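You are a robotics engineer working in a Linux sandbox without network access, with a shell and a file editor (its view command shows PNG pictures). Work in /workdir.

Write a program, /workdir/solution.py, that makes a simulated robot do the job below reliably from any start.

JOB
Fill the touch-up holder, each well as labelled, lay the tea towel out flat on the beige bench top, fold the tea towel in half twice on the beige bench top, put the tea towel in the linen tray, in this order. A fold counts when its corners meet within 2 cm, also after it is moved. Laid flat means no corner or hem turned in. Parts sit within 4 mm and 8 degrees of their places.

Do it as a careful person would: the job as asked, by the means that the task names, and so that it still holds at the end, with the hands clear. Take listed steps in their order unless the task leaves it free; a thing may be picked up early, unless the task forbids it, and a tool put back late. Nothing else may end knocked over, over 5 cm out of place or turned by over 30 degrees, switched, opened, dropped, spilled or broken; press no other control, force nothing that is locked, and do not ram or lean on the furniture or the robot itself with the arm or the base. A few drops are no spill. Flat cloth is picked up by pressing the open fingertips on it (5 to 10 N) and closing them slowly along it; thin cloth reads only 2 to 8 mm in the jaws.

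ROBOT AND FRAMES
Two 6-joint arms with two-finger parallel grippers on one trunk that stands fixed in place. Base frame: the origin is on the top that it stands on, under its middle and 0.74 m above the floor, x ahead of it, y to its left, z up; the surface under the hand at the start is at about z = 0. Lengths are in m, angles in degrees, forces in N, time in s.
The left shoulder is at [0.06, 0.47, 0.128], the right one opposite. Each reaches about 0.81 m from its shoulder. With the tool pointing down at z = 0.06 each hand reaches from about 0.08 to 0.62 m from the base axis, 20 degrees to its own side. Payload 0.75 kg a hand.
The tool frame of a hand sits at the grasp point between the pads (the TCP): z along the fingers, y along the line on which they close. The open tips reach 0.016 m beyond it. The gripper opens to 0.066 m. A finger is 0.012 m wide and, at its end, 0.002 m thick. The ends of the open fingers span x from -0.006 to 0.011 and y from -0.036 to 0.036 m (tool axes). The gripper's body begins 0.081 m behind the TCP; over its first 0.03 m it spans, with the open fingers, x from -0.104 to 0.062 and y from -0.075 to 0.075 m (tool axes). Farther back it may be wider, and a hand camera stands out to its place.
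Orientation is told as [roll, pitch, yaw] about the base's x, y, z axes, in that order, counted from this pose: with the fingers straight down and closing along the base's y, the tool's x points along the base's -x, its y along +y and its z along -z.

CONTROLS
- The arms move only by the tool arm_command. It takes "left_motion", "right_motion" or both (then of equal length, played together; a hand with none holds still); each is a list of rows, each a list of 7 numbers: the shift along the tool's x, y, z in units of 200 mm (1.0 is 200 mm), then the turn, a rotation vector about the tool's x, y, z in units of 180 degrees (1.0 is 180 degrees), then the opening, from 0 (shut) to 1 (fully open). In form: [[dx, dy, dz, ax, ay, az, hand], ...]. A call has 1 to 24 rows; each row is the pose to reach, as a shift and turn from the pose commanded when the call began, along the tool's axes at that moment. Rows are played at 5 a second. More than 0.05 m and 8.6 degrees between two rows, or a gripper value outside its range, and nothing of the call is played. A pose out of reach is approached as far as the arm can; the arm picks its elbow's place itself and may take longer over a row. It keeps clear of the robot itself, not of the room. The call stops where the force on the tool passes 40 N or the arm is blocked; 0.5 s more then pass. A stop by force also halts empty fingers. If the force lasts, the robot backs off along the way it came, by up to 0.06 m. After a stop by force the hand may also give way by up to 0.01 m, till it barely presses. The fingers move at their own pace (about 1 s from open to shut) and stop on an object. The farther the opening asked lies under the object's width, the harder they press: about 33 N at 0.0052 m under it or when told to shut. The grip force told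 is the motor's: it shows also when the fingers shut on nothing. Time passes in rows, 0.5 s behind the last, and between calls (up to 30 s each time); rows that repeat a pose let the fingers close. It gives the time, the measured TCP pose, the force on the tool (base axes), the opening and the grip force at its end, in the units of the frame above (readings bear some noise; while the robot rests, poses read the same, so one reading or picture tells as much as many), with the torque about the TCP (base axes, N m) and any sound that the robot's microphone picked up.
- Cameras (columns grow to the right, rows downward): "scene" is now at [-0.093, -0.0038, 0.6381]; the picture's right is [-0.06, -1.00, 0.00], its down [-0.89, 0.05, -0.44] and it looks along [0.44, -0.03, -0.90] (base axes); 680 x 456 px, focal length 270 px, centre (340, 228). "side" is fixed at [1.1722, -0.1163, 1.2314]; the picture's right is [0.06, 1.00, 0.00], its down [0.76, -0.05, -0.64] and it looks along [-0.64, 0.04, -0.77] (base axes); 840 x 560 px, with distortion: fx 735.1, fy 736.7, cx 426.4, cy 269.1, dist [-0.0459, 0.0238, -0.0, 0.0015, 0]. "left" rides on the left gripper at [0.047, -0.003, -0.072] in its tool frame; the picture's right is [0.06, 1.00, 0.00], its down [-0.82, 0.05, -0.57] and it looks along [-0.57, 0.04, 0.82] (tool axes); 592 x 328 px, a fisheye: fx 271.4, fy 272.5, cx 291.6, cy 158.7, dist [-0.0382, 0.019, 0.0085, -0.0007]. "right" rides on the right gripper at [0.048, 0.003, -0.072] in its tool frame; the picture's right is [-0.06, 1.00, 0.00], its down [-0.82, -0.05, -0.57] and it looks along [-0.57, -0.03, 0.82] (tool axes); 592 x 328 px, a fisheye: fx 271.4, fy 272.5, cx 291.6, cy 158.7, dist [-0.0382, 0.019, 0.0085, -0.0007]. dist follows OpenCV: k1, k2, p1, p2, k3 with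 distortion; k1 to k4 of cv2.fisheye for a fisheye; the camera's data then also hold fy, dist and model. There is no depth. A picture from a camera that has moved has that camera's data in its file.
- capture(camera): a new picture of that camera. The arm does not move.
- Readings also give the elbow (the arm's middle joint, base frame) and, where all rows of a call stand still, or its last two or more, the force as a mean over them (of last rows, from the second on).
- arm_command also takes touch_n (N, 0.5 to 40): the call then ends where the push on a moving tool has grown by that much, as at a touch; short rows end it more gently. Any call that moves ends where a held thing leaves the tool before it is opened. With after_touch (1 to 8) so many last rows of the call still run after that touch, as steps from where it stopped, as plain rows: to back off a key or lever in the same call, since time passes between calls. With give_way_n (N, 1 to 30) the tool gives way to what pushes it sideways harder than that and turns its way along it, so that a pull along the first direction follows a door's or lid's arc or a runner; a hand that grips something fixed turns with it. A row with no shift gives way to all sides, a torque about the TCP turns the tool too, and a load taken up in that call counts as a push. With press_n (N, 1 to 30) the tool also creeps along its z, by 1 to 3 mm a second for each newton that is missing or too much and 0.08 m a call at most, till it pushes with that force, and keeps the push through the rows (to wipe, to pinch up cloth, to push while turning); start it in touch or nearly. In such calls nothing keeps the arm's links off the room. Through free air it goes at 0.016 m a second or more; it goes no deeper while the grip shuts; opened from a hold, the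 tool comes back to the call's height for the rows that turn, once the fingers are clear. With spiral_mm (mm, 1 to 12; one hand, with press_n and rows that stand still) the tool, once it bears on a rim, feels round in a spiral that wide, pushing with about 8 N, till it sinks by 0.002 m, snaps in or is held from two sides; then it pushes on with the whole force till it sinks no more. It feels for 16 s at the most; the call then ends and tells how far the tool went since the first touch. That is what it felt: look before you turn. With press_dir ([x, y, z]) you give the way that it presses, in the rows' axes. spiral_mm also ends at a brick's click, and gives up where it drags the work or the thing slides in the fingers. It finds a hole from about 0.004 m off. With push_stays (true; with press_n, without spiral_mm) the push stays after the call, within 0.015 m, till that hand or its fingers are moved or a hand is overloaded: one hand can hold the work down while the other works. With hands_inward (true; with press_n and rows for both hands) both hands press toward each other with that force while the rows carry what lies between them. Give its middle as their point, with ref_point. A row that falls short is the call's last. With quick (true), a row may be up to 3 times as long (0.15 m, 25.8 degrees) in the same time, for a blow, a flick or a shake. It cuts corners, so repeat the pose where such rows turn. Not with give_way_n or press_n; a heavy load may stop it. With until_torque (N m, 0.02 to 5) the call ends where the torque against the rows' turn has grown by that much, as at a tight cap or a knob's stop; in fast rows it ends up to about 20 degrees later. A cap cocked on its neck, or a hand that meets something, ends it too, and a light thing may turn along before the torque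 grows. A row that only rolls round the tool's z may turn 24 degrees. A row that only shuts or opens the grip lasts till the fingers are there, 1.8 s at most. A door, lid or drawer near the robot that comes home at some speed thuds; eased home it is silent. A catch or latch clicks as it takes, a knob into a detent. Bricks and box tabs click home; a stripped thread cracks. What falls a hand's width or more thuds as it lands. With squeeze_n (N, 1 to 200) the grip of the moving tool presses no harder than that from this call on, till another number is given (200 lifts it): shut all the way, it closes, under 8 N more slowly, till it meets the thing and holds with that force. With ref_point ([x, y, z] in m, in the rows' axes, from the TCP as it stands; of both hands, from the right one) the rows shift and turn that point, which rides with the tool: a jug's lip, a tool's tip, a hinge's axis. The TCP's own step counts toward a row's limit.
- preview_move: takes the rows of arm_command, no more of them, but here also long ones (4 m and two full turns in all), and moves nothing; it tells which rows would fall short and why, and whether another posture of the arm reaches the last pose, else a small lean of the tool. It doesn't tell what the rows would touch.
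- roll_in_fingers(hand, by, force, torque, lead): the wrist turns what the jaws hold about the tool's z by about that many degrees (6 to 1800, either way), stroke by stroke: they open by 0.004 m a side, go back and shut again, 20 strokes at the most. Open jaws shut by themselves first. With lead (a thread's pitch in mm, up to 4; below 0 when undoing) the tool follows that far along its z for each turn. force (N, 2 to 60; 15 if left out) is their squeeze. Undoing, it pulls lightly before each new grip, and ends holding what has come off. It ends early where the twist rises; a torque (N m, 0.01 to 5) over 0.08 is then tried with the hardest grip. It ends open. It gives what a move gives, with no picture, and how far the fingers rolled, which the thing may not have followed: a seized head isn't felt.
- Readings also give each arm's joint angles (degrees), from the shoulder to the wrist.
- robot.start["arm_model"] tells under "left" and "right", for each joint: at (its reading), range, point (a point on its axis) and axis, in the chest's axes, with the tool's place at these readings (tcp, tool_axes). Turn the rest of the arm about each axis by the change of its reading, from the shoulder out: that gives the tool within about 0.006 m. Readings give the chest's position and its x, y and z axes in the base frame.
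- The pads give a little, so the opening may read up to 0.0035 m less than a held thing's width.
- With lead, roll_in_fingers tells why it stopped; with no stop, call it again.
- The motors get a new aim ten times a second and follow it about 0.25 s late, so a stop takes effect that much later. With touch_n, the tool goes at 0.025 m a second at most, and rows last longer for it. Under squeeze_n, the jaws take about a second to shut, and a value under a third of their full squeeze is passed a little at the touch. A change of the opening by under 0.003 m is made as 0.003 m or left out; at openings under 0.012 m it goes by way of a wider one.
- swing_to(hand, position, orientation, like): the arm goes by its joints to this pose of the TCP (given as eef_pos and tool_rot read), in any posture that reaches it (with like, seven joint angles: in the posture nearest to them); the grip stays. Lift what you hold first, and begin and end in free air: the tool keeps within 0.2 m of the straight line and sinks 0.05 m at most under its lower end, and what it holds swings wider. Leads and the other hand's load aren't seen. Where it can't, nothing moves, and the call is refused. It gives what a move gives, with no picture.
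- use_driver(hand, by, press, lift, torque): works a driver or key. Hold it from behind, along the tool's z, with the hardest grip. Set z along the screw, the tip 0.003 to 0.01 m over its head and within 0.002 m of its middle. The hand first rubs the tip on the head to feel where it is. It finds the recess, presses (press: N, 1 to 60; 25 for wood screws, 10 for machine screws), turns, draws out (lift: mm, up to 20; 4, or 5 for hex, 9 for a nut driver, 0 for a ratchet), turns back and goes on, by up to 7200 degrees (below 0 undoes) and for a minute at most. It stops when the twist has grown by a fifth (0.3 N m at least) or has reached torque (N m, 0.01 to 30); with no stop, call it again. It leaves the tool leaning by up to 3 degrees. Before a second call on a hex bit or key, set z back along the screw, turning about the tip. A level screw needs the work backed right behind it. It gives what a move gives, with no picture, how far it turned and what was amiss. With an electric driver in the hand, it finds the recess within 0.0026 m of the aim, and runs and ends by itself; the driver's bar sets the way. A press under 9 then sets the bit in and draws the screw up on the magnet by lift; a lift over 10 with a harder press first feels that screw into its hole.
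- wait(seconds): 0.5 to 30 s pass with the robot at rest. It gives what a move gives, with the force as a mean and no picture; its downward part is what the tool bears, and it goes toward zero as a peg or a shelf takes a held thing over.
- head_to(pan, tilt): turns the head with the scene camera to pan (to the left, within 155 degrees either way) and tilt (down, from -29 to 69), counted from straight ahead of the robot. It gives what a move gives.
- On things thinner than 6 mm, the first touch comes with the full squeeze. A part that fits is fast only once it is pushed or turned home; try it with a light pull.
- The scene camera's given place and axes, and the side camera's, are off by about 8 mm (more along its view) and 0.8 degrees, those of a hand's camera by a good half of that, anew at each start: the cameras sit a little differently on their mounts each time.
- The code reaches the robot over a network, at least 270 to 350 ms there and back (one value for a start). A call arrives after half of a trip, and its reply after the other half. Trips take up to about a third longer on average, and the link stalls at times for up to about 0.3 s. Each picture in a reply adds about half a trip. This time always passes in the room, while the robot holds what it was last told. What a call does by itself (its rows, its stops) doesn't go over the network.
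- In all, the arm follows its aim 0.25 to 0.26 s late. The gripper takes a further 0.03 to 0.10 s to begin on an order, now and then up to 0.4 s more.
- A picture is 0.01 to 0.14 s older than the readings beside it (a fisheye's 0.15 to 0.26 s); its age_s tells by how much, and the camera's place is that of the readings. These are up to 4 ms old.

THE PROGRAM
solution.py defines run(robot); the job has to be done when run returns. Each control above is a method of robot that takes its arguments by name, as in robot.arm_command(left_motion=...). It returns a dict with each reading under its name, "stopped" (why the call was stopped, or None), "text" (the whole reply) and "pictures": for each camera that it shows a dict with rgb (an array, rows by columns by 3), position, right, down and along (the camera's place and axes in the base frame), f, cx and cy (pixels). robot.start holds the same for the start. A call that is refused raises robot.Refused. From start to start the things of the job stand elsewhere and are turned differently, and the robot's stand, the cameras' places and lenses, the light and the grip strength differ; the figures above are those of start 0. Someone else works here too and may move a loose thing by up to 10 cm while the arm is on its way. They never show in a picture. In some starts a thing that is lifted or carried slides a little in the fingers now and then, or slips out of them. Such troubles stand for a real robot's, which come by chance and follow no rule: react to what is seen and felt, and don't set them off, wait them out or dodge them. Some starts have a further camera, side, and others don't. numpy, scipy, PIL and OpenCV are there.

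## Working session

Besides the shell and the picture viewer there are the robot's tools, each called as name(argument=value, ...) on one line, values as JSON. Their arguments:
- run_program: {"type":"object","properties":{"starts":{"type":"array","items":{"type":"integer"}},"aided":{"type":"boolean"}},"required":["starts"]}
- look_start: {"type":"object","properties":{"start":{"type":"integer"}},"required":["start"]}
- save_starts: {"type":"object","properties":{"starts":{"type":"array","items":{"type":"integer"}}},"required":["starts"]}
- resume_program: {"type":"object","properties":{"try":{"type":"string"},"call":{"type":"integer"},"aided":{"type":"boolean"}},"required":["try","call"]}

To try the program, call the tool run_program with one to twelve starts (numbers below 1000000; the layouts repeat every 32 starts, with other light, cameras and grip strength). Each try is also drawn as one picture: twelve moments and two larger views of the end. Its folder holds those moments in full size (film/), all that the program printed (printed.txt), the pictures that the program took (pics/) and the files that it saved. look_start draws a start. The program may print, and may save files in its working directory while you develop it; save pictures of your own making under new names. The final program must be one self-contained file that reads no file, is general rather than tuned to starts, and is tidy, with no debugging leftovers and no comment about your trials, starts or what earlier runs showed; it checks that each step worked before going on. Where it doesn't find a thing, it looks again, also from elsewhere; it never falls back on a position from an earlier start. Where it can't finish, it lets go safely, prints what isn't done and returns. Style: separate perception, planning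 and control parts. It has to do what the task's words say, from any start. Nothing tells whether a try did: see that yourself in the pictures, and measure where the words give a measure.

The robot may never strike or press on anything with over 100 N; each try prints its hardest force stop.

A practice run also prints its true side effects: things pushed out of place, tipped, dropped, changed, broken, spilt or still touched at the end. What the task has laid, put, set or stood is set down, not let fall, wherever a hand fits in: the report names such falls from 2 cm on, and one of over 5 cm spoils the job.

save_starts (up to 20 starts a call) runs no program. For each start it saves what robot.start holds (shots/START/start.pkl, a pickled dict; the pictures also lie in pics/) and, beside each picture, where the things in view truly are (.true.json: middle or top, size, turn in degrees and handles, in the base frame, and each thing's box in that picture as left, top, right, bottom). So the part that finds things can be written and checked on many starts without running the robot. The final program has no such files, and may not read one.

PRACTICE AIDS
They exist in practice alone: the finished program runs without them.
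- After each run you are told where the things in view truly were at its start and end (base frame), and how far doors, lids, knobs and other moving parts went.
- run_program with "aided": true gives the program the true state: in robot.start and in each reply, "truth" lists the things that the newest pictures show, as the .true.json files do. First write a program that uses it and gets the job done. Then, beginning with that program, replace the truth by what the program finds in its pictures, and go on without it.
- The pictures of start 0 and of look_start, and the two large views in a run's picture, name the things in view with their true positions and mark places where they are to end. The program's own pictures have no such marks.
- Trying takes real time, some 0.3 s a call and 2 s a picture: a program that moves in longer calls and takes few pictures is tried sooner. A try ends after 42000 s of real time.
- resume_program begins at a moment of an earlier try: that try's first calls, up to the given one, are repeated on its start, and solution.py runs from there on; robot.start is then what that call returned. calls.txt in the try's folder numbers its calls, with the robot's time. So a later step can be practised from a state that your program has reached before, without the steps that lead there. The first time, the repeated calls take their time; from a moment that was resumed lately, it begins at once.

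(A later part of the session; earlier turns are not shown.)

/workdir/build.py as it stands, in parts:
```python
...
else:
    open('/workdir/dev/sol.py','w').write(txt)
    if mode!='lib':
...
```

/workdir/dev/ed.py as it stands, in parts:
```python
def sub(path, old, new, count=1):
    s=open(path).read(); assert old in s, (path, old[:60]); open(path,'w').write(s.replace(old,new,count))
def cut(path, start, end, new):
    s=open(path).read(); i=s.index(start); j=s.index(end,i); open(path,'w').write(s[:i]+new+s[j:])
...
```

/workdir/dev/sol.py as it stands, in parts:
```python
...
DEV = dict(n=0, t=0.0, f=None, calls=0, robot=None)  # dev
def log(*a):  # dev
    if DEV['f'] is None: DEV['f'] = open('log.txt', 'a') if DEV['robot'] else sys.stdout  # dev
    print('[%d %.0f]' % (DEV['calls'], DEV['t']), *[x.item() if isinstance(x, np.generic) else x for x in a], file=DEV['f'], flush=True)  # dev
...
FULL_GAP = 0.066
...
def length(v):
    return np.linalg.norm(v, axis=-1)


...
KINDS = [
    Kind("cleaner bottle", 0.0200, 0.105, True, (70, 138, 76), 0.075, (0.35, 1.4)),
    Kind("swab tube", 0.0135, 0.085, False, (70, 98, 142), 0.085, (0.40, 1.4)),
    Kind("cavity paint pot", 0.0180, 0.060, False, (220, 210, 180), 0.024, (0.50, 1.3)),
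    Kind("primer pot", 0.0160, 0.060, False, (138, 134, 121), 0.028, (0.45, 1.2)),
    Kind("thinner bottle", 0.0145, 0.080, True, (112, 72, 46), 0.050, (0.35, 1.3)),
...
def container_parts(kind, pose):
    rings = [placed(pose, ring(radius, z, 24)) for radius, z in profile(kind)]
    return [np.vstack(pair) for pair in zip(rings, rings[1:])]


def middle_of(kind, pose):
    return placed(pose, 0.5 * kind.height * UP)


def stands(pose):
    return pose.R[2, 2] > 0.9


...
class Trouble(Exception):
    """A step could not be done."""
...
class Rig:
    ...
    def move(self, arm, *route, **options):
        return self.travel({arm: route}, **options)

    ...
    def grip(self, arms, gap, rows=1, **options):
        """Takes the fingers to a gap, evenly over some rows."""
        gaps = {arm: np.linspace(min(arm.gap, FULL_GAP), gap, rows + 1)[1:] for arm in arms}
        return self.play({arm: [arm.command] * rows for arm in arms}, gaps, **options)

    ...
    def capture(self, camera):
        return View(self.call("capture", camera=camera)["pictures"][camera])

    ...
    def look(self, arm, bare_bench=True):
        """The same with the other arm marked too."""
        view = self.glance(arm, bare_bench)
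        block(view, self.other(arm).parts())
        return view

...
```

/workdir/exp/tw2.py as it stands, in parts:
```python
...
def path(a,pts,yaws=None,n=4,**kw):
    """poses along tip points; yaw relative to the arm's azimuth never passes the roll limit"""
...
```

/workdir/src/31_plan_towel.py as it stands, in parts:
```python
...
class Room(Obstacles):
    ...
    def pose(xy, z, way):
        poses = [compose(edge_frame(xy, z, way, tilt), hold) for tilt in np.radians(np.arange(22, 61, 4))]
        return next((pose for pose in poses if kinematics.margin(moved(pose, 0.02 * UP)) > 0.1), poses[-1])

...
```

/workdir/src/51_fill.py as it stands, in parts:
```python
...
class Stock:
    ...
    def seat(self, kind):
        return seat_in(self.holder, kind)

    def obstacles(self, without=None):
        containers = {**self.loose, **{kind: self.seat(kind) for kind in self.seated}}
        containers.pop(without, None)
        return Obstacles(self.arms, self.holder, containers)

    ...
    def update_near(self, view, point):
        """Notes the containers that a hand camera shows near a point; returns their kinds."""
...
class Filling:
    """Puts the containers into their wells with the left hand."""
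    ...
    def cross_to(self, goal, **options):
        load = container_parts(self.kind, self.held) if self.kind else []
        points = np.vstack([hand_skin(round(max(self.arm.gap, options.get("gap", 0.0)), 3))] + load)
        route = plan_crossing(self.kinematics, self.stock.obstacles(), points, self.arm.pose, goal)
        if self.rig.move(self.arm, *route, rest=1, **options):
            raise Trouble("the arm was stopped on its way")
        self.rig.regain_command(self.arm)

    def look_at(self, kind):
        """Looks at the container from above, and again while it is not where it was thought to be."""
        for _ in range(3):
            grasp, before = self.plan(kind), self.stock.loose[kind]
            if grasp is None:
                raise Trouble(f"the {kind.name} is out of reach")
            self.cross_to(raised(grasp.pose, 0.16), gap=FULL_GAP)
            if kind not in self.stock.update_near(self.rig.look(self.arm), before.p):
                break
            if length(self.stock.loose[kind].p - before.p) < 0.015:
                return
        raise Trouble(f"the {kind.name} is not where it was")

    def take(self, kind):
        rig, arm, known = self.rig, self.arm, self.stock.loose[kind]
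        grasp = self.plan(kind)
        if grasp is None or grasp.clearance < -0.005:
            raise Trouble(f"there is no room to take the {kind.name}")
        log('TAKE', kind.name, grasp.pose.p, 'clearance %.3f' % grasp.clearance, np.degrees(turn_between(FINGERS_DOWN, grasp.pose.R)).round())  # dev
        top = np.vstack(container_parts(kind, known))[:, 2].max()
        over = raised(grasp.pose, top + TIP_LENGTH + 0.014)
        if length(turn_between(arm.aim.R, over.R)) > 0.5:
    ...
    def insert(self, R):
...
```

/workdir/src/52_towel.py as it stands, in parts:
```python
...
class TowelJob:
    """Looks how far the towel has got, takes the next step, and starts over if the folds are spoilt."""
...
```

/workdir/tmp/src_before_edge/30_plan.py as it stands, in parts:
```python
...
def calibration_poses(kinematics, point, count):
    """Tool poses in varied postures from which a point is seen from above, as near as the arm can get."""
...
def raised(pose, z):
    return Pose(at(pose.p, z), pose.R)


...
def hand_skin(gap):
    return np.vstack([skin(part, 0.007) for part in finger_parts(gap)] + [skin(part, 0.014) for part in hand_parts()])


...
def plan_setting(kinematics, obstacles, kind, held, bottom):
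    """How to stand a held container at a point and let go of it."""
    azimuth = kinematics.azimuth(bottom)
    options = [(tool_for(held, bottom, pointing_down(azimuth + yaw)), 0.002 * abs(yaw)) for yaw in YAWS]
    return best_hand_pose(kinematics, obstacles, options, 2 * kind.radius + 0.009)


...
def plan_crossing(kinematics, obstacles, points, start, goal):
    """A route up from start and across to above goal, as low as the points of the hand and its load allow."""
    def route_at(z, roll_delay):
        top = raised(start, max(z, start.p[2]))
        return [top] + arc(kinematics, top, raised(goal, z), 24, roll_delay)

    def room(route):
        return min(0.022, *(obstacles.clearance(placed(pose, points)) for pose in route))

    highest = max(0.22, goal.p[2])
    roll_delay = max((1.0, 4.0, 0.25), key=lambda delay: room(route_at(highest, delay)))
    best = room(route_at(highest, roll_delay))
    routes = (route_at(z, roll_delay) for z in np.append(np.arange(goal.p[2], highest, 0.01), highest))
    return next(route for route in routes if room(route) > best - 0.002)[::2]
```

View /workdir/tmp/a.png

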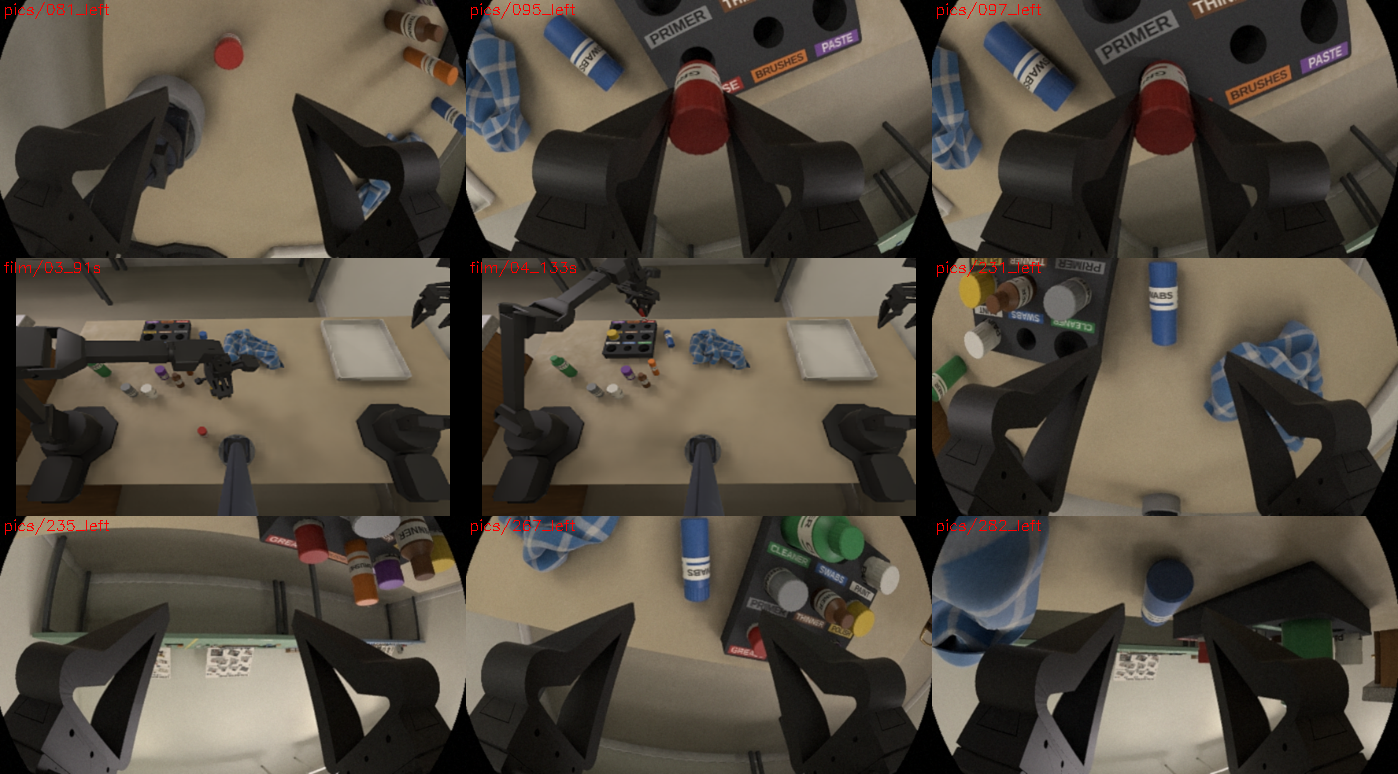

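```bash
cd /workdir && python3 - <<'EOF'
import sys; sys.path.insert(0,'/workdir/dev')
from ed import *
F='/workdir/src/51_fill.py'; P='/workdir/src/30_plan.py'
sub(P,"return min(0.022, *(obstacles","return min(0.04, *(obstacles")
sub(P,"highest = max(0.22, goal.p[2])","highest = max(0.225, goal.p[2])")
cut(F,'    def look_at(self, kind):','    def take(self, kind):','''    def look_at(self, kind):
        """Looks at the container from above, and again while it is not where it was thought to be."""
        for _ in range(3):
            grasp, before = self.plan(kind), self.stock.loose[kind]
            if grasp and stands(before):
                poses = [raised(grasp.pose, 0.16)]
            else:
                poses = calibration_poses(self.kinematics, middle_of(kind, before), 1)
            if not poses:
                raise Trouble(f"the {kind.name} is out of reach")
            self.cross_to(poses[0], gap=FULL_GAP)
            if kind not in self.stock.update_near(self.rig.look(self.arm), before.p):
                break
            if length(self.stock.loose[kind].p - before.p) < 0.015:
                return
        raise Trouble(f"the {kind.name} is not where it was")

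''')
EOF
cat > exp/drop.py <<'EOF'
import traceback
_carry=Filling.carry_to_well
def carry_to_well(self):
    rng=DEV.setdefault('rng',np.random.default_rng(int(DEV['t']*1000))); done=DEV.setdefault('dropped',set())
    plan=DEV.setdefault('which',[KINDS[i] for i in rng.permutation(9)[:2]])
    if self.kind in plan and self.kind not in done:
        done.add(self.kind); stock=self.stock
        s=plan_setting(self.kinematics, stock.obstacles(), self.kind, self.held, stock.seat(self.kind).p)
        pts=np.vstack([hand_skin(round(self.arm.gap,3))]+container_parts(self.kind,self.held))
        route=plan_crossing(self.kinematics, stock.obstacles(), pts, self.arm.pose, raised(s.pose,s.pose.p[2]+0.07))
        n=int(rng.integers(1,len(route)-3))
        self.rig.move(self.arm,*route[:n]); self.rig.move(self.arm,*route[n:n+2],gap=self.arm.gap+0.012,speed=0.05,rest=3); self.rig.grip([self.arm],0.0); self.rig.capture('scene')
        log('DROPPED',self.kind.name,self.arm.pose.p)
        raise Trouble('dropped')
    return _carry(self)
Filling.carry_to_well=carry_to_well
def stop(self): raise Trouble('fill only')
TowelJob.run=stop
_run=run
def run(robot):
    try: _run(robot)
    except Exception: log('CRASH',traceback.format_exc()); raise
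EOF
grep -n "^KINDS" -A12 src/*.py | cut -c1-150; python3 build.py dev exp/drop.py
```

```text
src/21_see_holder.py:10:KINDS = [
src/21_see_holder.py-11-    Kind("cleaner bottle", 0.0200, 0.105, True, (70, 138, 76), 0.075, (0.35, 1.4)),
src/21_see_holder.py-12-    Kind("swab tube", 0.0135, 0.085, False, (70, 98, 142), 0.085, (0.40, 1.4)),
src/21_see_holder.py-13-    Kind("cavity paint pot", 0.0180, 0.060, False, (220, 210, 180), 0.024, (0.50, 1.3)),
src/21_see_holder.py-14-    Kind("primer pot", 0.0160, 0.060, False, (138, 134, 121), 0.028, (0.45, 1.2)),
src/21_see_holder.py-15-    Kind("thinner bottle", 0.0145, 0.080, True, (112, 72, 46), 0.050, (0.35, 1.3)),
src/21_see_holder.py-16-    Kind("polish jar", 0.0190, 0.055, False, (212, 170, 54), 0.070, (0.35, 1.3)),
src/21_see_holder.py-17-    Kind("grease pot", 0.0125, 0.055, False, (172, 62, 50), 0.075, (0.35, 1.3)),
src/21_see_holder.py-18-    Kind("brush tube", 0.0115, 0.085, False, (208, 114, 48), 0.065, (0.45, 1.3)),
src/21_see_holder.py-19-    Kind("sanding paste pot", 0.0170, 0.056, False, (122, 70, 140), 0.090, (0.35, 1.3)),
src/21_see_holder.py-20-]
src/21_see_holder.py-21-HOLDER_HALF = np.array([0.094, 0.090])
src/21_see_holder.py-22-HOLDER_TOP = 0.032
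built dev 3313 lines
```

run_program(starts=[63,72,73,74,75,76,77,78,79,80], aided=true)

```text
start 63: the program ran to its end; ended at 608 s after 322 calls; force stops 0; side effects: none; picture: runs/099_start63/film.png
truly, at the start (base frame, m): cleaner bottle middle [0.31, 0.466, 0.053], turned 151.0 degrees; swab tube middle [0.438, 0.113, 0.043], turned 74.0 degrees; cavity paint pot middle [0.209, 0.278, 0.03], turned 30.0 degrees; primer pot middle [0.216, 0.346, 0.03], turned -14.0 degrees; thinner bottle middle [0.252, 0.19, 0.04], turned 124.0 degrees; polish jar middle [0.203, 0.055, 0.028], turned 97.0 degrees; grease pot middle [0.061, 0.097, 0.028], turned -3.0 degrees; brush tube middle [0.305, 0.161, 0.043], turned -55.0 degrees; sanding paste pot middle [0.291, 0.251, 0.028], turned 26.0 degrees; tea towel middle [0.405, -0.064, 0.023], its own corners [[0.376, -0.088, 0.001], [0.318, -0.17, 0.013], [0.414, 0.009, 0.001], [0.475, -0.085, 0.014]], 22% lying open; beige bench top top [0.26, -0.07, 0.0], turned 90.0 degrees; tray top [0.41, -0.465, 0.004], turned 90.0 degrees; touch-up holder middle [0.475, 0.27, 0.016], turned 90.0 degrees
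truly, at the end (base frame, m): cleaner bottle middle [0.408, 0.211, 0.059], turned 141.0 degrees; swab tube middle [0.408, 0.27, 0.049], turned -128.0 degrees; cavity paint pot middle [0.408, 0.331, 0.036], turned 131.0 degrees; primer pot middle [0.159, 0.348, 0.016], turned -96.0 degrees; thinner bottle middle [0.471, 0.27, 0.046], turned 138.0 degrees; polish jar middle [0.47, 0.329, 0.034], turned 148.0 degrees; grease pot middle [0.53, 0.21, 0.034], turned 48.0 degrees; brush tube middle [0.531, 0.269, 0.049], turned -26.0 degrees; sanding paste pot middle [0.53, 0.33, 0.034], turned 85.0 degrees; tea towel middle [0.405, -0.064, 0.023], its own corners [[0.376, -0.088, 0.001], [0.318, -0.17, 0.013], [0.414, 0.009, 0.001], [0.475, -0.085, 0.014]], 22% lying open; beige bench top top [0.26, -0.07, 0.0], turned 90.0 degrees; tray top [0.41, -0.465, 0.004], turned 90.0 degrees; linen tray middle [0.41, -0.465, 0.015], turned 90.0 degrees; touch-up holder middle [0.475, 0.27, 0.016], turned 90.0 degrees; steel parts dish middle [0.12, 0.76, 0.191], turned 90.0 degrees
Stopped, as a container was not found or could not be set in its well. Not done: setting the primer pot in its well, laying the towel flat and folding it, folding the towel again, putting the towel in the tray.

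start 72: the program ran to its end; ended at 613 s after 356 calls; force stops 0; side effects: none; picture: runs/099_start72/film.png
truly, at the start (base frame, m): cleaner bottle middle [0.243, 0.323, 0.053], turned -36.0 degrees; swab tube middle [0.128, 0.139, 0.043], turned 99.0 degrees; cavity paint pot middle [0.117, 0.065, 0.03], turned 96.0 degrees; primer pot middle [0.285, 0.392, 0.03], turned -152.0 degrees; thinner bottle middle [0.264, 0.249, 0.04], turned -107.0 degrees; polish jar middle [0.044, 0.3, 0.028], turned -55.0 degrees; grease pot middle [0.206, 0.131, 0.028], turned 176.0 degrees; brush tube middle [0.19, 0.264, 0.043], turned -178.0 degrees; sanding paste pot middle [0.122, 0.195, 0.028], turned 120.0 degrees; tea towel middle [0.323, -0.058, 0.024], its own corners [[0.309, -0.084, 0.001], [0.191, -0.098, 0.014], [0.359, 0.021, 0.001], [0.413, -0.126, 0.001]], 21% lying open; beige bench top top [0.21, -0.12, 0.0], turned 90.0 degrees; tray top [0.36, -0.515, 0.004], turned 90.0 degrees; touch-up holder middle [0.425, 0.22, 0.016], turned 90.0 degrees; linen tray middle [0.36, -0.515, 0.015], turned 90.0 degrees
truly, at the end (base frame, m): cleaner bottle middle [0.358, 0.161, 0.059], turned -80.0 degrees; swab tube middle [0.358, 0.221, 0.049], turned 137.0 degrees; cavity paint pot middle [0.359, 0.279, 0.036], turned 140.0 degrees; primer pot middle [0.419, 0.161, 0.036], turned 156.0 degrees; thinner bottle middle [0.419, 0.22, 0.046], turned -114.0 degrees; polish jar middle [0.421, 0.28, 0.034], turned 12.0 degrees; grease pot middle [0.48, 0.16, 0.034], turned -163.0 degrees; brush tube middle [0.31, 0.241, 0.012], turned 6.0 degrees; sanding paste pot middle [0.482, 0.281, 0.034], turned 172.0 degrees; tea towel middle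 [0.323, -0.058, 0.024], its own corners [[0.309, -0.084, 0.001], [0.191, -0.098, 0.014], [0.359, 0.021, 0.001], [0.413, -0.126, 0.001]], 21% lying open; beige bench top top [0.21, -0.12, 0.0], turned 90.0 degrees; tray top [0.36, -0.515, 0.004], turned 90.0 degrees; linen tray middle [0.36, -0.515, 0.015], turned 90.0 degrees; steel parts dish middle [0.07, 0.71, 0.191], turned 90.0 degrees; touch-up holder middle [0.425, 0.22, 0.016], turned 90.0 degrees
Stopped, as a container was not found or could not be set in its well. Not done: setting the brush tube in its well, laying the towel flat and folding it, folding the towel again, putting the towel in the tray.

start 73: the program ran to its end; ended at 490 s after 302 calls; force stops 0; side effects: none; picture: runs/099_start73/film.png
truly, at the start (base frame, m): cleaner bottle middle [0.091, 0.073, 0.053], turned 141.0 degrees; swab tube middle [0.074, 0.334, 0.043], turned 128.0 degrees; cavity paint pot middle [0.425, 0.112, 0.03], turned -153.0 degrees; primer pot middle [0.296, -0.014, 0.03], turned -115.0 degrees; thinner bottle middle [0.224, 0.413, 0.04], turned 46.0 degrees; polish jar middle [0.047, 0.162, 0.028], turned 143.0 degrees; grease pot middle [0.152, 0.224, 0.028], turned 68.0 degrees; brush tube middle [0.258, 0.205, 0.043], turned 160.0 degrees; sanding paste pot middle [0.225, 0.356, 0.028], turned 80.0 degrees; tea towel middle [0.454, -0.046, 0.021], its own corners [[0.408, -0.074, 0.001], [0.323, -0.093, 0.008], [0.502, 0.012, 0.001], [0.548, -0.118, 0.001]], 24% lying open; beige bench top top [0.26, -0.07, 0.0], turned 90.0 degrees; tray top [0.41, -0.465, 0.004], turned 90.0 degrees; touch-up holder middle [0.475, 0.27, 0.016], turned 90.0 degrees
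truly, at the end (base frame, m): cleaner bottle middle [0.408, 0.21, 0.059], turned -171.0 degrees; swab tube middle [0.409, 0.27, 0.049], turned -180.0 degrees; cavity paint pot middle [0.409, 0.33, 0.036], turned -130.0 degrees; primer pot middle [0.47, 0.211, 0.036], turned -34.0 degrees; thinner bottle middle [0.47, 0.27, 0.046], turned 18.0 degrees; polish jar middle [0.469, 0.331, 0.034], turned -135.0 degrees; grease pot middle [0.531, 0.21, 0.034], turned 107.0 degrees; brush tube middle [0.531, 0.271, 0.049], turned -33.0 degrees; sanding paste pot middle [0.53, 0.33, 0.034], turned 107.0 degrees; tea towel middle [0.454, -0.046, 0.021], its own corners [[0.408, -0.074, 0.001], [0.323, -0.093, 0.008], [0.502, 0.012, 0.001], [0.548, -0.118, 0.001]], 24% lying open; beige bench top top [0.26, -0.07, 0.0], turned 90.0 degrees; tray top [0.41, -0.465, 0.004], turned 90.0 degrees; linen tray middle [0.41, -0.465, 0.015], turned 90.0 degrees; steel parts dish middle [0.12, 0.76, 0.191], turned 90.0 degrees; touch-up holder middle [0.475, 0.27, 0.016], turned 90.0 degrees
Stopped, as fill only. Not done: laying the towel flat and folding it, folding the towel again, putting the towel in the tray.

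start 74: the program ran to its end; ended at 570 s after 327 calls; force stops 0; side effects: none; picture: runs/099_start74/film.png
truly, at the start (base frame, m): cleaner bottle middle [0.313, 0.227, 0.053], turned 70.0 degrees; swab tube middle [0.367, 0.119, 0.043], turned 129.0 degrees; cavity paint pot middle [0.275, 0.372, 0.03], turned 27.0 degrees; primer pot middle [0.265, 0.078, 0.03], turned -104.0 degrees; thinner bottle middle [0.168, 0.205, 0.04], turned -105.0 degrees; polish jar middle [0.095, 0.173, 0.028], turned 10.0 degrees; grease pot middle [0.292, 0.158, 0.028], turned 115.0 degrees; brush tube middle [0.246, 0.245, 0.043], turned 54.0 degrees; sanding paste pot middle [0.127, 0.322, 0.028], turned 132.0 degrees; tea towel middle [0.447, -0.029, 0.022], its own corners [[0.426, -0.07, 0.001], [0.315, -0.083, 0.014], [0.471, 0.035, 0.001], [0.556, -0.083, 0.002]], 24% lying open; beige bench top top [0.26, -0.07, 0.0], turned 90.0 degrees; tray top [0.41, -0.465, 0.004], turned 90.0 degrees; touch-up holder middle [0.475, 0.27, 0.016], turned 90.0 degrees; linen tray middle [0.41, -0.465, 0.015], turned 90.0 degrees
truly, at the end (base frame, m): cleaner bottle middle [0.409, 0.211, 0.059], turned 78.0 degrees; swab tube middle [0.408, 0.27, 0.049], turned -112.0 degrees; cavity paint pot middle [0.409, 0.33, 0.036], turned 32.0 degrees; primer pot middle [0.47, 0.21, 0.036], turned -73.0 degrees; thinner bottle middle [0.471, 0.269, 0.046], turned 17.0 degrees; polish jar middle [0.472, 0.329, 0.034], turned 84.0 degrees; grease pot middle [0.53, 0.21, 0.034], turned 149.0 degrees; brush tube middle [0.532, 0.269, 0.049], turned 120.0 degrees; sanding paste pot middle [0.532, 0.329, 0.034], turned -178.0 degrees; tea towel middle [0.447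, -0.029, 0.022], its own corners [[0.426, -0.07, 0.001], [0.315, -0.083, 0.014], [0.471, 0.035, 0.001], [0.556, -0.083, 0.002]], 24% lying open; beige bench top top [0.26, -0.07, 0.0], turned 90.0 degrees; tray top [0.41, -0.465, 0.004], turned 90.0 degrees; linen tray middle [0.41, -0.465, 0.015], turned 90.0 degrees; steel parts dish middle [0.12, 0.76, 0.191], turned 90.0 degrees; touch-up holder middle [0.476, 0.27, 0.016], turned 90.0 degrees
Stopped, as fill only. Not done: laying the towel flat and folding it, folding the towel again, putting the towel in the tray.

start 75: the program ran to its end; ended at 649 s after 381 calls; force stops 0; side effects: none; picture: runs/099_start75/film.png
truly, at the start (base frame, m): cleaner bottle middle [0.226, 0.046, 0.053], turned -74.0 degrees; swab tube middle [0.318, 0.048, 0.043], turned -103.0 degrees; cavity paint pot middle [0.371, 0.443, 0.03], turned 55.0 degrees; primer pot middle [0.212, 0.264, 0.03], turned 75.0 degrees; thinner bottle middle [0.102, 0.218, 0.04], turned 26.0 degrees; polish jar middle [0.221, 0.116, 0.028], turned -90.0 degrees; grease pot middle [0.267, 0.311, 0.028], turned 8.0 degrees; brush tube middle [0.328, 0.34, 0.043], turned 47.0 degrees; sanding paste pot middle [0.053, 0.324, 0.028], turned -57.0 degrees; tea towel middle [0.39, -0.061, 0.024], its own corners [[0.363, -0.093, 0.001], [0.305, -0.162, 0.017], [0.39, 0.015, 0.001], [0.512, -0.039, 0.002]], 22% lying open; beige bench top top [0.26, -0.07, 0.0], turned 90.0 degrees; tray top [0.41, -0.465, 0.004], turned 90.0 degrees; touch-up holder middle [0.475, 0.27, 0.016], turned 90.0 degrees
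truly, at the end (base frame, m): cleaner bottle middle [0.408, 0.211, 0.059], turned -35.0 degrees; swab tube middle [0.408, 0.271, 0.049], turned -74.0 degrees; cavity paint pot middle [0.409, 0.33, 0.036], turned 13.0 degrees; primer pot middle [0.469, 0.21, 0.036], turned 95.0 degrees; thinner bottle middle [0.469, 0.271, 0.046], turned 59.0 degrees; polish jar middle [0.469, 0.33, 0.034], turned -44.0 degrees; grease pot middle [0.53, 0.21, 0.034], turned -3.0 degrees; brush tube middle [0.531, 0.269, 0.049], turned 50.0 degrees; sanding paste pot middle [0.531, 0.331, 0.034], turned 18.0 degrees; tea towel middle [0.39, -0.061, 0.024], its own corners [[0.363, -0.093, 0.001], [0.305, -0.162, 0.017], [0.39, 0.015, 0.001], [0.512, -0.039, 0.002]], 22% lying open; beige bench top top [0.26, -0.07, 0.0], turned 90.0 degrees; tray top [0.41, -0.465, 0.004], turned 90.0 degrees; linen tray middle [0.41, -0.465, 0.015], turned 90.0 degrees; touch-up holder middle [0.475, 0.27, 0.016], turned 90.0 degrees
Stopped, as fill only. Not done: laying the towel flat and folding it, folding the towel again, putting the towel in the tray.

start 76: the program ran to its end; ended at 511 s after 305 calls; force stops 0; side effects: none; picture: runs/099_start76/film.png
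truly, at the start (base frame, m): cleaner bottle middle [0.278, 0.198, 0.053], turned -26.0 degrees; swab tube middle [0.205, 0.117, 0.043], turned 102.0 degrees; cavity paint pot middle [0.044, 0.172, 0.03], turned -34.0 degrees; primer pot middle [0.297, 0.279, 0.03], turned 123.0 degrees; thinner bottle middle [0.292, 0.006, 0.04], turned -109.0 degrees; polish jar middle [0.073, 0.346, 0.028], turned -13.0 degrees; grease pot middle [0.097, 0.27, 0.028], turned -107.0 degrees; brush tube middle [0.221, 0.386, 0.043], turned 89.0 degrees; sanding paste pot middle [0.201, 0.464, 0.028], turned 146.0 degrees; tea towel middle [0.449, -0.078, 0.023], its own corners [[0.446, -0.103, 0.001], [0.33, -0.124, 0.013], [0.488, -0.009, 0.001], [0.555, -0.148, 0.001]], 23% lying open; beige bench top top [0.26, -0.07, 0.0], turned 90.0 degrees; tray top [0.41, -0.465, 0.004], turned 90.0 degrees; linen tray middle [0.41, -0.465, 0.015], turned 90.0 degrees; touch-up holder middle [0.475, 0.27, 0.016], turned 90.0 degrees
truly, at the end (base frame, m): cleaner bottle middle [0.408, 0.211, 0.059], turned -5.0 degrees; swab tube middle [0.408, 0.27, 0.049], turned 140.0 degrees; cavity paint pot middle [0.408, 0.331, 0.036], turned -4.0 degrees; primer pot middle [0.47, 0.21, 0.036], turned 150.0 degrees; thinner bottle middle [0.47, 0.269, 0.046], turned -92.0 degrees; polish jar middle [0.47, 0.331, 0.034], turned 111.0 degrees; grease pot middle [0.53, 0.21, 0.034], turned -57.0 degrees; brush tube middle [0.532, 0.27, 0.049], turned 94.0 degrees; sanding paste pot middle [0.531, 0.329, 0.034], turned 93.0 degrees; tea towel middle [0.449, -0.078, 0.023], its own corners [[0.446, -0.103, 0.001], [0.33, -0.124, 0.013], [0.488, -0.009, 0.001], [0.555, -0.148, 0.001]], 23% lying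 open; beige bench top top [0.26, -0.07, 0.0], turned 90.0 degrees; tray top [0.41, -0.465, 0.004], turned 90.0 degrees; linen tray middle [0.41, -0.465, 0.015], turned 90.0 degrees; steel parts dish middle [0.12, 0.76, 0.191], turned 90.0 degrees; touch-up holder middle [0.475, 0.27, 0.016], turned 90.0 degrees
Stopped, as fill only. Not done: laying the towel flat and folding it, folding the towel again, putting the towel in the tray.

start 77: the program ran to its end; ended at 649 s after 379 calls; force stops 0; side effects: none; picture: runs/099_start77/film.png
truly, at the start (base frame, m): cleaner bottle middle [0.221, 0.163, 0.053], turned -88.0 degrees; swab tube middle [0.229, 0.391, 0.043], turned -85.0 degrees; cavity paint pot middle [0.124, 0.12, 0.03], turned -155.0 degrees; primer pot middle [0.228, 0.45, 0.03], turned -167.0 degrees; thinner bottle middle [0.308, 0.02, 0.04], turned 108.0 degrees; polish jar middle [0.307, 0.238, 0.028], turned -14.0 degrees; grease pot middle [0.134, 0.244, 0.028], turned 35.0 degrees; brush tube middle [0.204, 0.093, 0.043], turned 20.0 degrees; sanding paste pot middle [0.16, 0.323, 0.028], turned -24.0 degrees; tea towel middle [0.357, -0.1, 0.024], its own corners [[0.321, -0.14, 0.001], [0.281, -0.224, 0.026], [0.338, -0.034, 0.001], [0.476, -0.069, 0.001]], 22% lying open; beige bench top top [0.26, -0.07, 0.0], turned 90.0 degrees; tray top [0.41, -0.465, 0.004], turned 90.0 degrees; touch-up holder middle [0.475, 0.27, 0.016], turned 90.0 degrees; linen tray middle [0.41, -0.465, 0.015], turned 90.0 degrees
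truly, at the end (base frame, m): cleaner bottle middle [0.408, 0.21, 0.059], turned -73.0 degrees; swab tube middle [0.408, 0.271, 0.049], turned -90.0 degrees; cavity paint pot middle [0.407, 0.329, 0.036], turned 102.0 degrees; primer pot middle [0.197, 0.456, 0.016], turned -88.0 degrees; thinner bottle middle [0.47, 0.27, 0.046], turned 123.0 degrees; polish jar middle [0.471, 0.329, 0.034], turned 12.0 degrees; grease pot middle [0.531, 0.209, 0.034], turned -26.0 degrees; brush tube middle [0.529, 0.27, 0.049], turned 62.0 degrees; sanding paste pot middle [0.532, 0.33, 0.034], turned 16.0 degrees; tea towel middle [0.357, -0.1, 0.024], its own corners [[0.321, -0.14, 0.001], [0.281, -0.224, 0.026], [0.338, -0.034, 0.001], [0.476, -0.069, 0.001]], 22% lying open; beige bench top top [0.26, -0.07, 0.0], turned 90.0 degrees; tray top [0.41, -0.465, 0.004], turned 90.0 degrees; linen tray middle [0.41, -0.465, 0.015], turned 90.0 degrees; touch-up holder middle [0.475, 0.27, 0.016], turned 90.0 degrees
Stopped, as a container was not found or could not be set in its well. Not done: setting the primer pot in its well, laying the towel flat and folding it, folding the towel again, putting the towel in the tray.

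start 78: the program ran to its end; ended at 667 s after 387 calls; force stops 0; side effects: none; picture: runs/099_start78/film.png
truly, at the start (base frame, m): cleaner bottle middle [0.32, 0.397, 0.053], turned 34.0 degrees; swab tube middle [0.301, 0.153, 0.043], turned 113.0 degrees; cavity paint pot middle [0.035, 0.22, 0.03], turned 54.0 degrees; primer pot middle [0.203, 0.04, 0.03], turned 97.0 degrees; thinner bottle middle [0.16, 0.133, 0.04], turned -152.0 degrees; polish jar middle [0.123, 0.319, 0.028], turned 144.0 degrees; grease pot middle [0.307, 0.489, 0.028], turned 134.0 degrees; brush tube middle [0.282, 0.062, 0.043], turned 179.0 degrees; sanding paste pot middle [0.221, 0.253, 0.028], turned 63.0 degrees; tea towel middle [0.368, -0.026, 0.021], its own corners [[0.369, -0.072, 0.01], [0.291, -0.146, 0.012], [0.357, 0.051, 0.001], [0.501, -0.021, 0.013]], 27% lying open; beige bench top top [0.26, -0.02, 0.0], turned 90.0 degrees; tray top [0.41, -0.415, 0.004], turned 90.0 degrees; touch-up holder middle [0.475, 0.32, 0.016], turned 90.0 degrees
truly, at the end (base frame, m): cleaner bottle middle [0.41, 0.26, 0.059], turned -88.0 degrees; swab tube middle [0.409, 0.321, 0.049], turned 145.0 degrees; cavity paint pot middle [0.411, 0.38, 0.036], turned 101.0 degrees; primer pot middle [0.47, 0.258, 0.036], turned -178.0 degrees; thinner bottle middle [0.472, 0.319, 0.046], turned -128.0 degrees; polish jar middle [0.473, 0.379, 0.034], turned -158.0 degrees; grease pot middle [0.531, 0.259, 0.034], turned 104.0 degrees; brush tube middle [0.533, 0.318, 0.049], turned -136.0 degrees; sanding paste pot middle [0.533, 0.38, 0.034], turned 107.0 degrees; tea towel middle [0.368, -0.026, 0.021], its own corners [[0.369, -0.072, 0.01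], [0.291, -0.146, 0.012], [0.357, 0.051, 0.001], [0.501, -0.021, 0.013]], 27% lying open; beige bench top top [0.26, -0.02, 0.0], turned 90.0 degrees; tray top [0.41, -0.415, 0.004], turned 90.0 degrees; linen tray middle [0.41, -0.415, 0.015], turned 90.0 degrees; touch-up holder middle [0.476, 0.319, 0.016], turned 90.0 degrees; steel parts dish middle [0.12, 0.81, 0.191], turned 90.0 degrees
Stopped, as fill only. Not done: laying the towel flat and folding it, folding the towel again, putting the towel in the tray.

start 79: the program ran to its end; ended at 614 s after 352 calls; force stops 0; side effects: none; picture: runs/099_start79/film.png
truly, at the start (base frame, m): cleaner bottle middle [0.177, -0.02, 0.053], turned -34.0 degrees; swab tube middle [0.328, 0.278, 0.043], turned 60.0 degrees; cavity paint pot middle [0.12, 0.24, 0.03], turned -26.0 degrees; primer pot middle [0.262, 0.058, 0.03], turned 150.0 degrees; thinner bottle middle [0.252, 0.294, 0.04], turned -163.0 degrees; polish jar middle [0.378, 0.136, 0.028], turned -122.0 degrees; grease pot middle [0.183, 0.323, 0.028], turned 57.0 degrees; brush tube middle [0.206, 0.142, 0.043], turned -165.0 degrees; sanding paste pot middle [0.077, 0.326, 0.028], turned 110.0 degrees; tea towel middle [0.358, -0.075, 0.023], its own corners [[0.304, -0.086, 0.001], [0.235, -0.115, 0.011], [0.438, -0.016, 0.001], [0.452, -0.162, 0.004]], 22% lying open; beige bench top top [0.26, -0.07, 0.0], turned 90.0 degrees; tray top [0.41, -0.465, 0.004], turned 90.0 degrees; touch-up holder middle [0.475, 0.27, 0.016], turned 90.0 degrees; linen tray middle [0.41, -0.465, 0.015], turned 90.0 degrees
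truly, at the end (base frame, m): cleaner bottle middle [0.409, 0.211, 0.059], turned 6.0 degrees; swab tube middle [0.412, 0.269, 0.049], turned 19.0 degrees; cavity paint pot middle [0.412, 0.329, 0.036], turned 28.0 degrees; primer pot middle [0.472, 0.209, 0.036], turned -134.0 degrees; thinner bottle middle [0.471, 0.27, 0.046], turned -108.0 degrees; polish jar middle [0.472, 0.329, 0.034], turned -95.0 degrees; grease pot middle [0.532, 0.21, 0.034], turned 77.0 degrees; brush tube middle [0.532, 0.268, 0.049], turned -123.0 degrees; sanding paste pot middle [0.534, 0.328, 0.034], turned 176.0 degrees; tea towel middle [0.358, -0.075, 0.023], its own corners [[0.304, -0.086, 0.001], [0.235, -0.115, 0.011], [0.438, -0.016, 0.001], [0.452, -0.162, 0.004]], 22% lying open; beige bench top top [0.26, -0.07, 0.0], turned 90.0 degrees; tray top [0.41, -0.465, 0.004], turned 90.0 degrees; linen tray middle [0.41, -0.465, 0.015], turned 90.0 degrees; steel parts dish middle [0.12, 0.76, 0.191], turned 90.0 degrees; touch-up holder middle [0.477, 0.269, 0.016], turned 90.0 degrees
Stopped, as fill only. Not done: laying the towel flat and folding it, folding the towel again, putting the towel in the tray.

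start 80: the program ran to its end; ended at 551 s after 317 calls; force stops 0; side effects: none; picture: runs/099_start80/film.png
truly, at the start (base frame, m): cleaner bottle middle [0.344, 0.44, 0.053], turned 117.0 degrees; swab tube middle [0.265, 0.04, 0.043], turned -12.0 degrees; cavity paint pot middle [0.149, 0.348, 0.03], turned -6.0 degrees; primer pot middle [0.185, 0.229, 0.03], turned 127.0 degrees; thinner bottle middle [0.205, 0.469, 0.04], turned 161.0 degrees; polish jar middle [0.214, 0.318, 0.028], turned -35.0 degrees; grease pot middle [0.26, 0.184, 0.028], turned 104.0 degrees; brush tube middle [0.172, 0.006, 0.043], turned 59.0 degrees; sanding paste pot middle [0.071, 0.165, 0.028], turned -166.0 degrees; tea towel middle [0.388, -0.097, 0.021], its own corners [[0.392, -0.128, 0.001], [0.312, -0.217, 0.013], [0.381, -0.04, 0.001], [0.508, -0.074, 0.02]], 26% lying open; beige bench top top [0.26, -0.07, 0.0], turned 90.0 degrees; tray top [0.41, -0.465, 0.004], turned 90.0 degrees; touch-up holder middle [0.475, 0.27, 0.016], turned 90.0 degrees
truly, at the end (base frame, m): cleaner bottle middle [0.408, 0.21, 0.059], turned 77.0 degrees; swab tube middle [0.409, 0.269, 0.049], turned 22.0 degrees; cavity paint pot middle [0.137, 0.334, 0.018], turned 85.0 degrees; primer pot middle [0.471, 0.21, 0.036], turned 158.0 degrees; thinner bottle middle [0.469, 0.27, 0.046], turned 108.0 degrees; polish jar middle [0.471, 0.33, 0.034], turned -8.0 degrees; grease pot middle [0.532, 0.21, 0.034], turned 130.0 degrees; brush tube middle [0.53, 0.27, 0.049], turned -102.0 degrees; sanding paste pot middle [0.531, 0.329, 0.034], turned -95.0 degrees; tea towel middle [0.388, -0.097, 0.021], its own corners [[0.392, -0.128, 0.001], [0.312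, -0.217, 0.013], [0.381, -0.04, 0.001], [0.508, -0.074, 0.02]], 26% lying open; beige bench top top [0.26, -0.07, 0.0], turned 90.0 degrees; tray top [0.41, -0.465, 0.004], turned 90.0 degrees; linen tray middle [0.41, -0.465, 0.015], turned 90.0 degrees; steel parts dish middle [0.12, 0.76, 0.191], turned 90.0 degrees; touch-up holder middle [0.475, 0.27, 0.016], turned 90.0 degrees
Stopped, as a container was not found or could not be set in its well. Not done: setting the cavity paint pot in its well, laying the towel flat and folding it, folding the towel again, putting the towel in the tray.
```

```bash
cd /workdir; ls; ls runs | tail -30; wc -l src/*.py
```

```text
build.py
dev
exp
pics
runs
shots
solution.py
src
start0
tmp
090_start50
091_start57
092_start57
093_start57
094_start57
095_start57
096_start57
097_start57
098_start61
098_start62
098_start63
098_start64
098_start65
098_start66
098_start67
098_start68
098_start69
098_start70
098_start71
098_start72
099_start63
099_start72
099_start73
099_start74
099_start75
099_start76
099_start77
099_start78
099_start79
099_start80
    34 src/00_head.py
   263 src/10_geometry.py
   221 src/20_see_base.py
   153 src/21_see_holder.py
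   252 src/22_see_containers.py
   297 src/23_see_towel.py
   199 src/30_plan.py
   374 src/31_plan_towel.py
   209 src/40_control.py
   263 src/41_control_cloth.py
    91 src/50_setup.py
   349 src/51_fill.py
   584 src/52_towel.py
  3289 total
```

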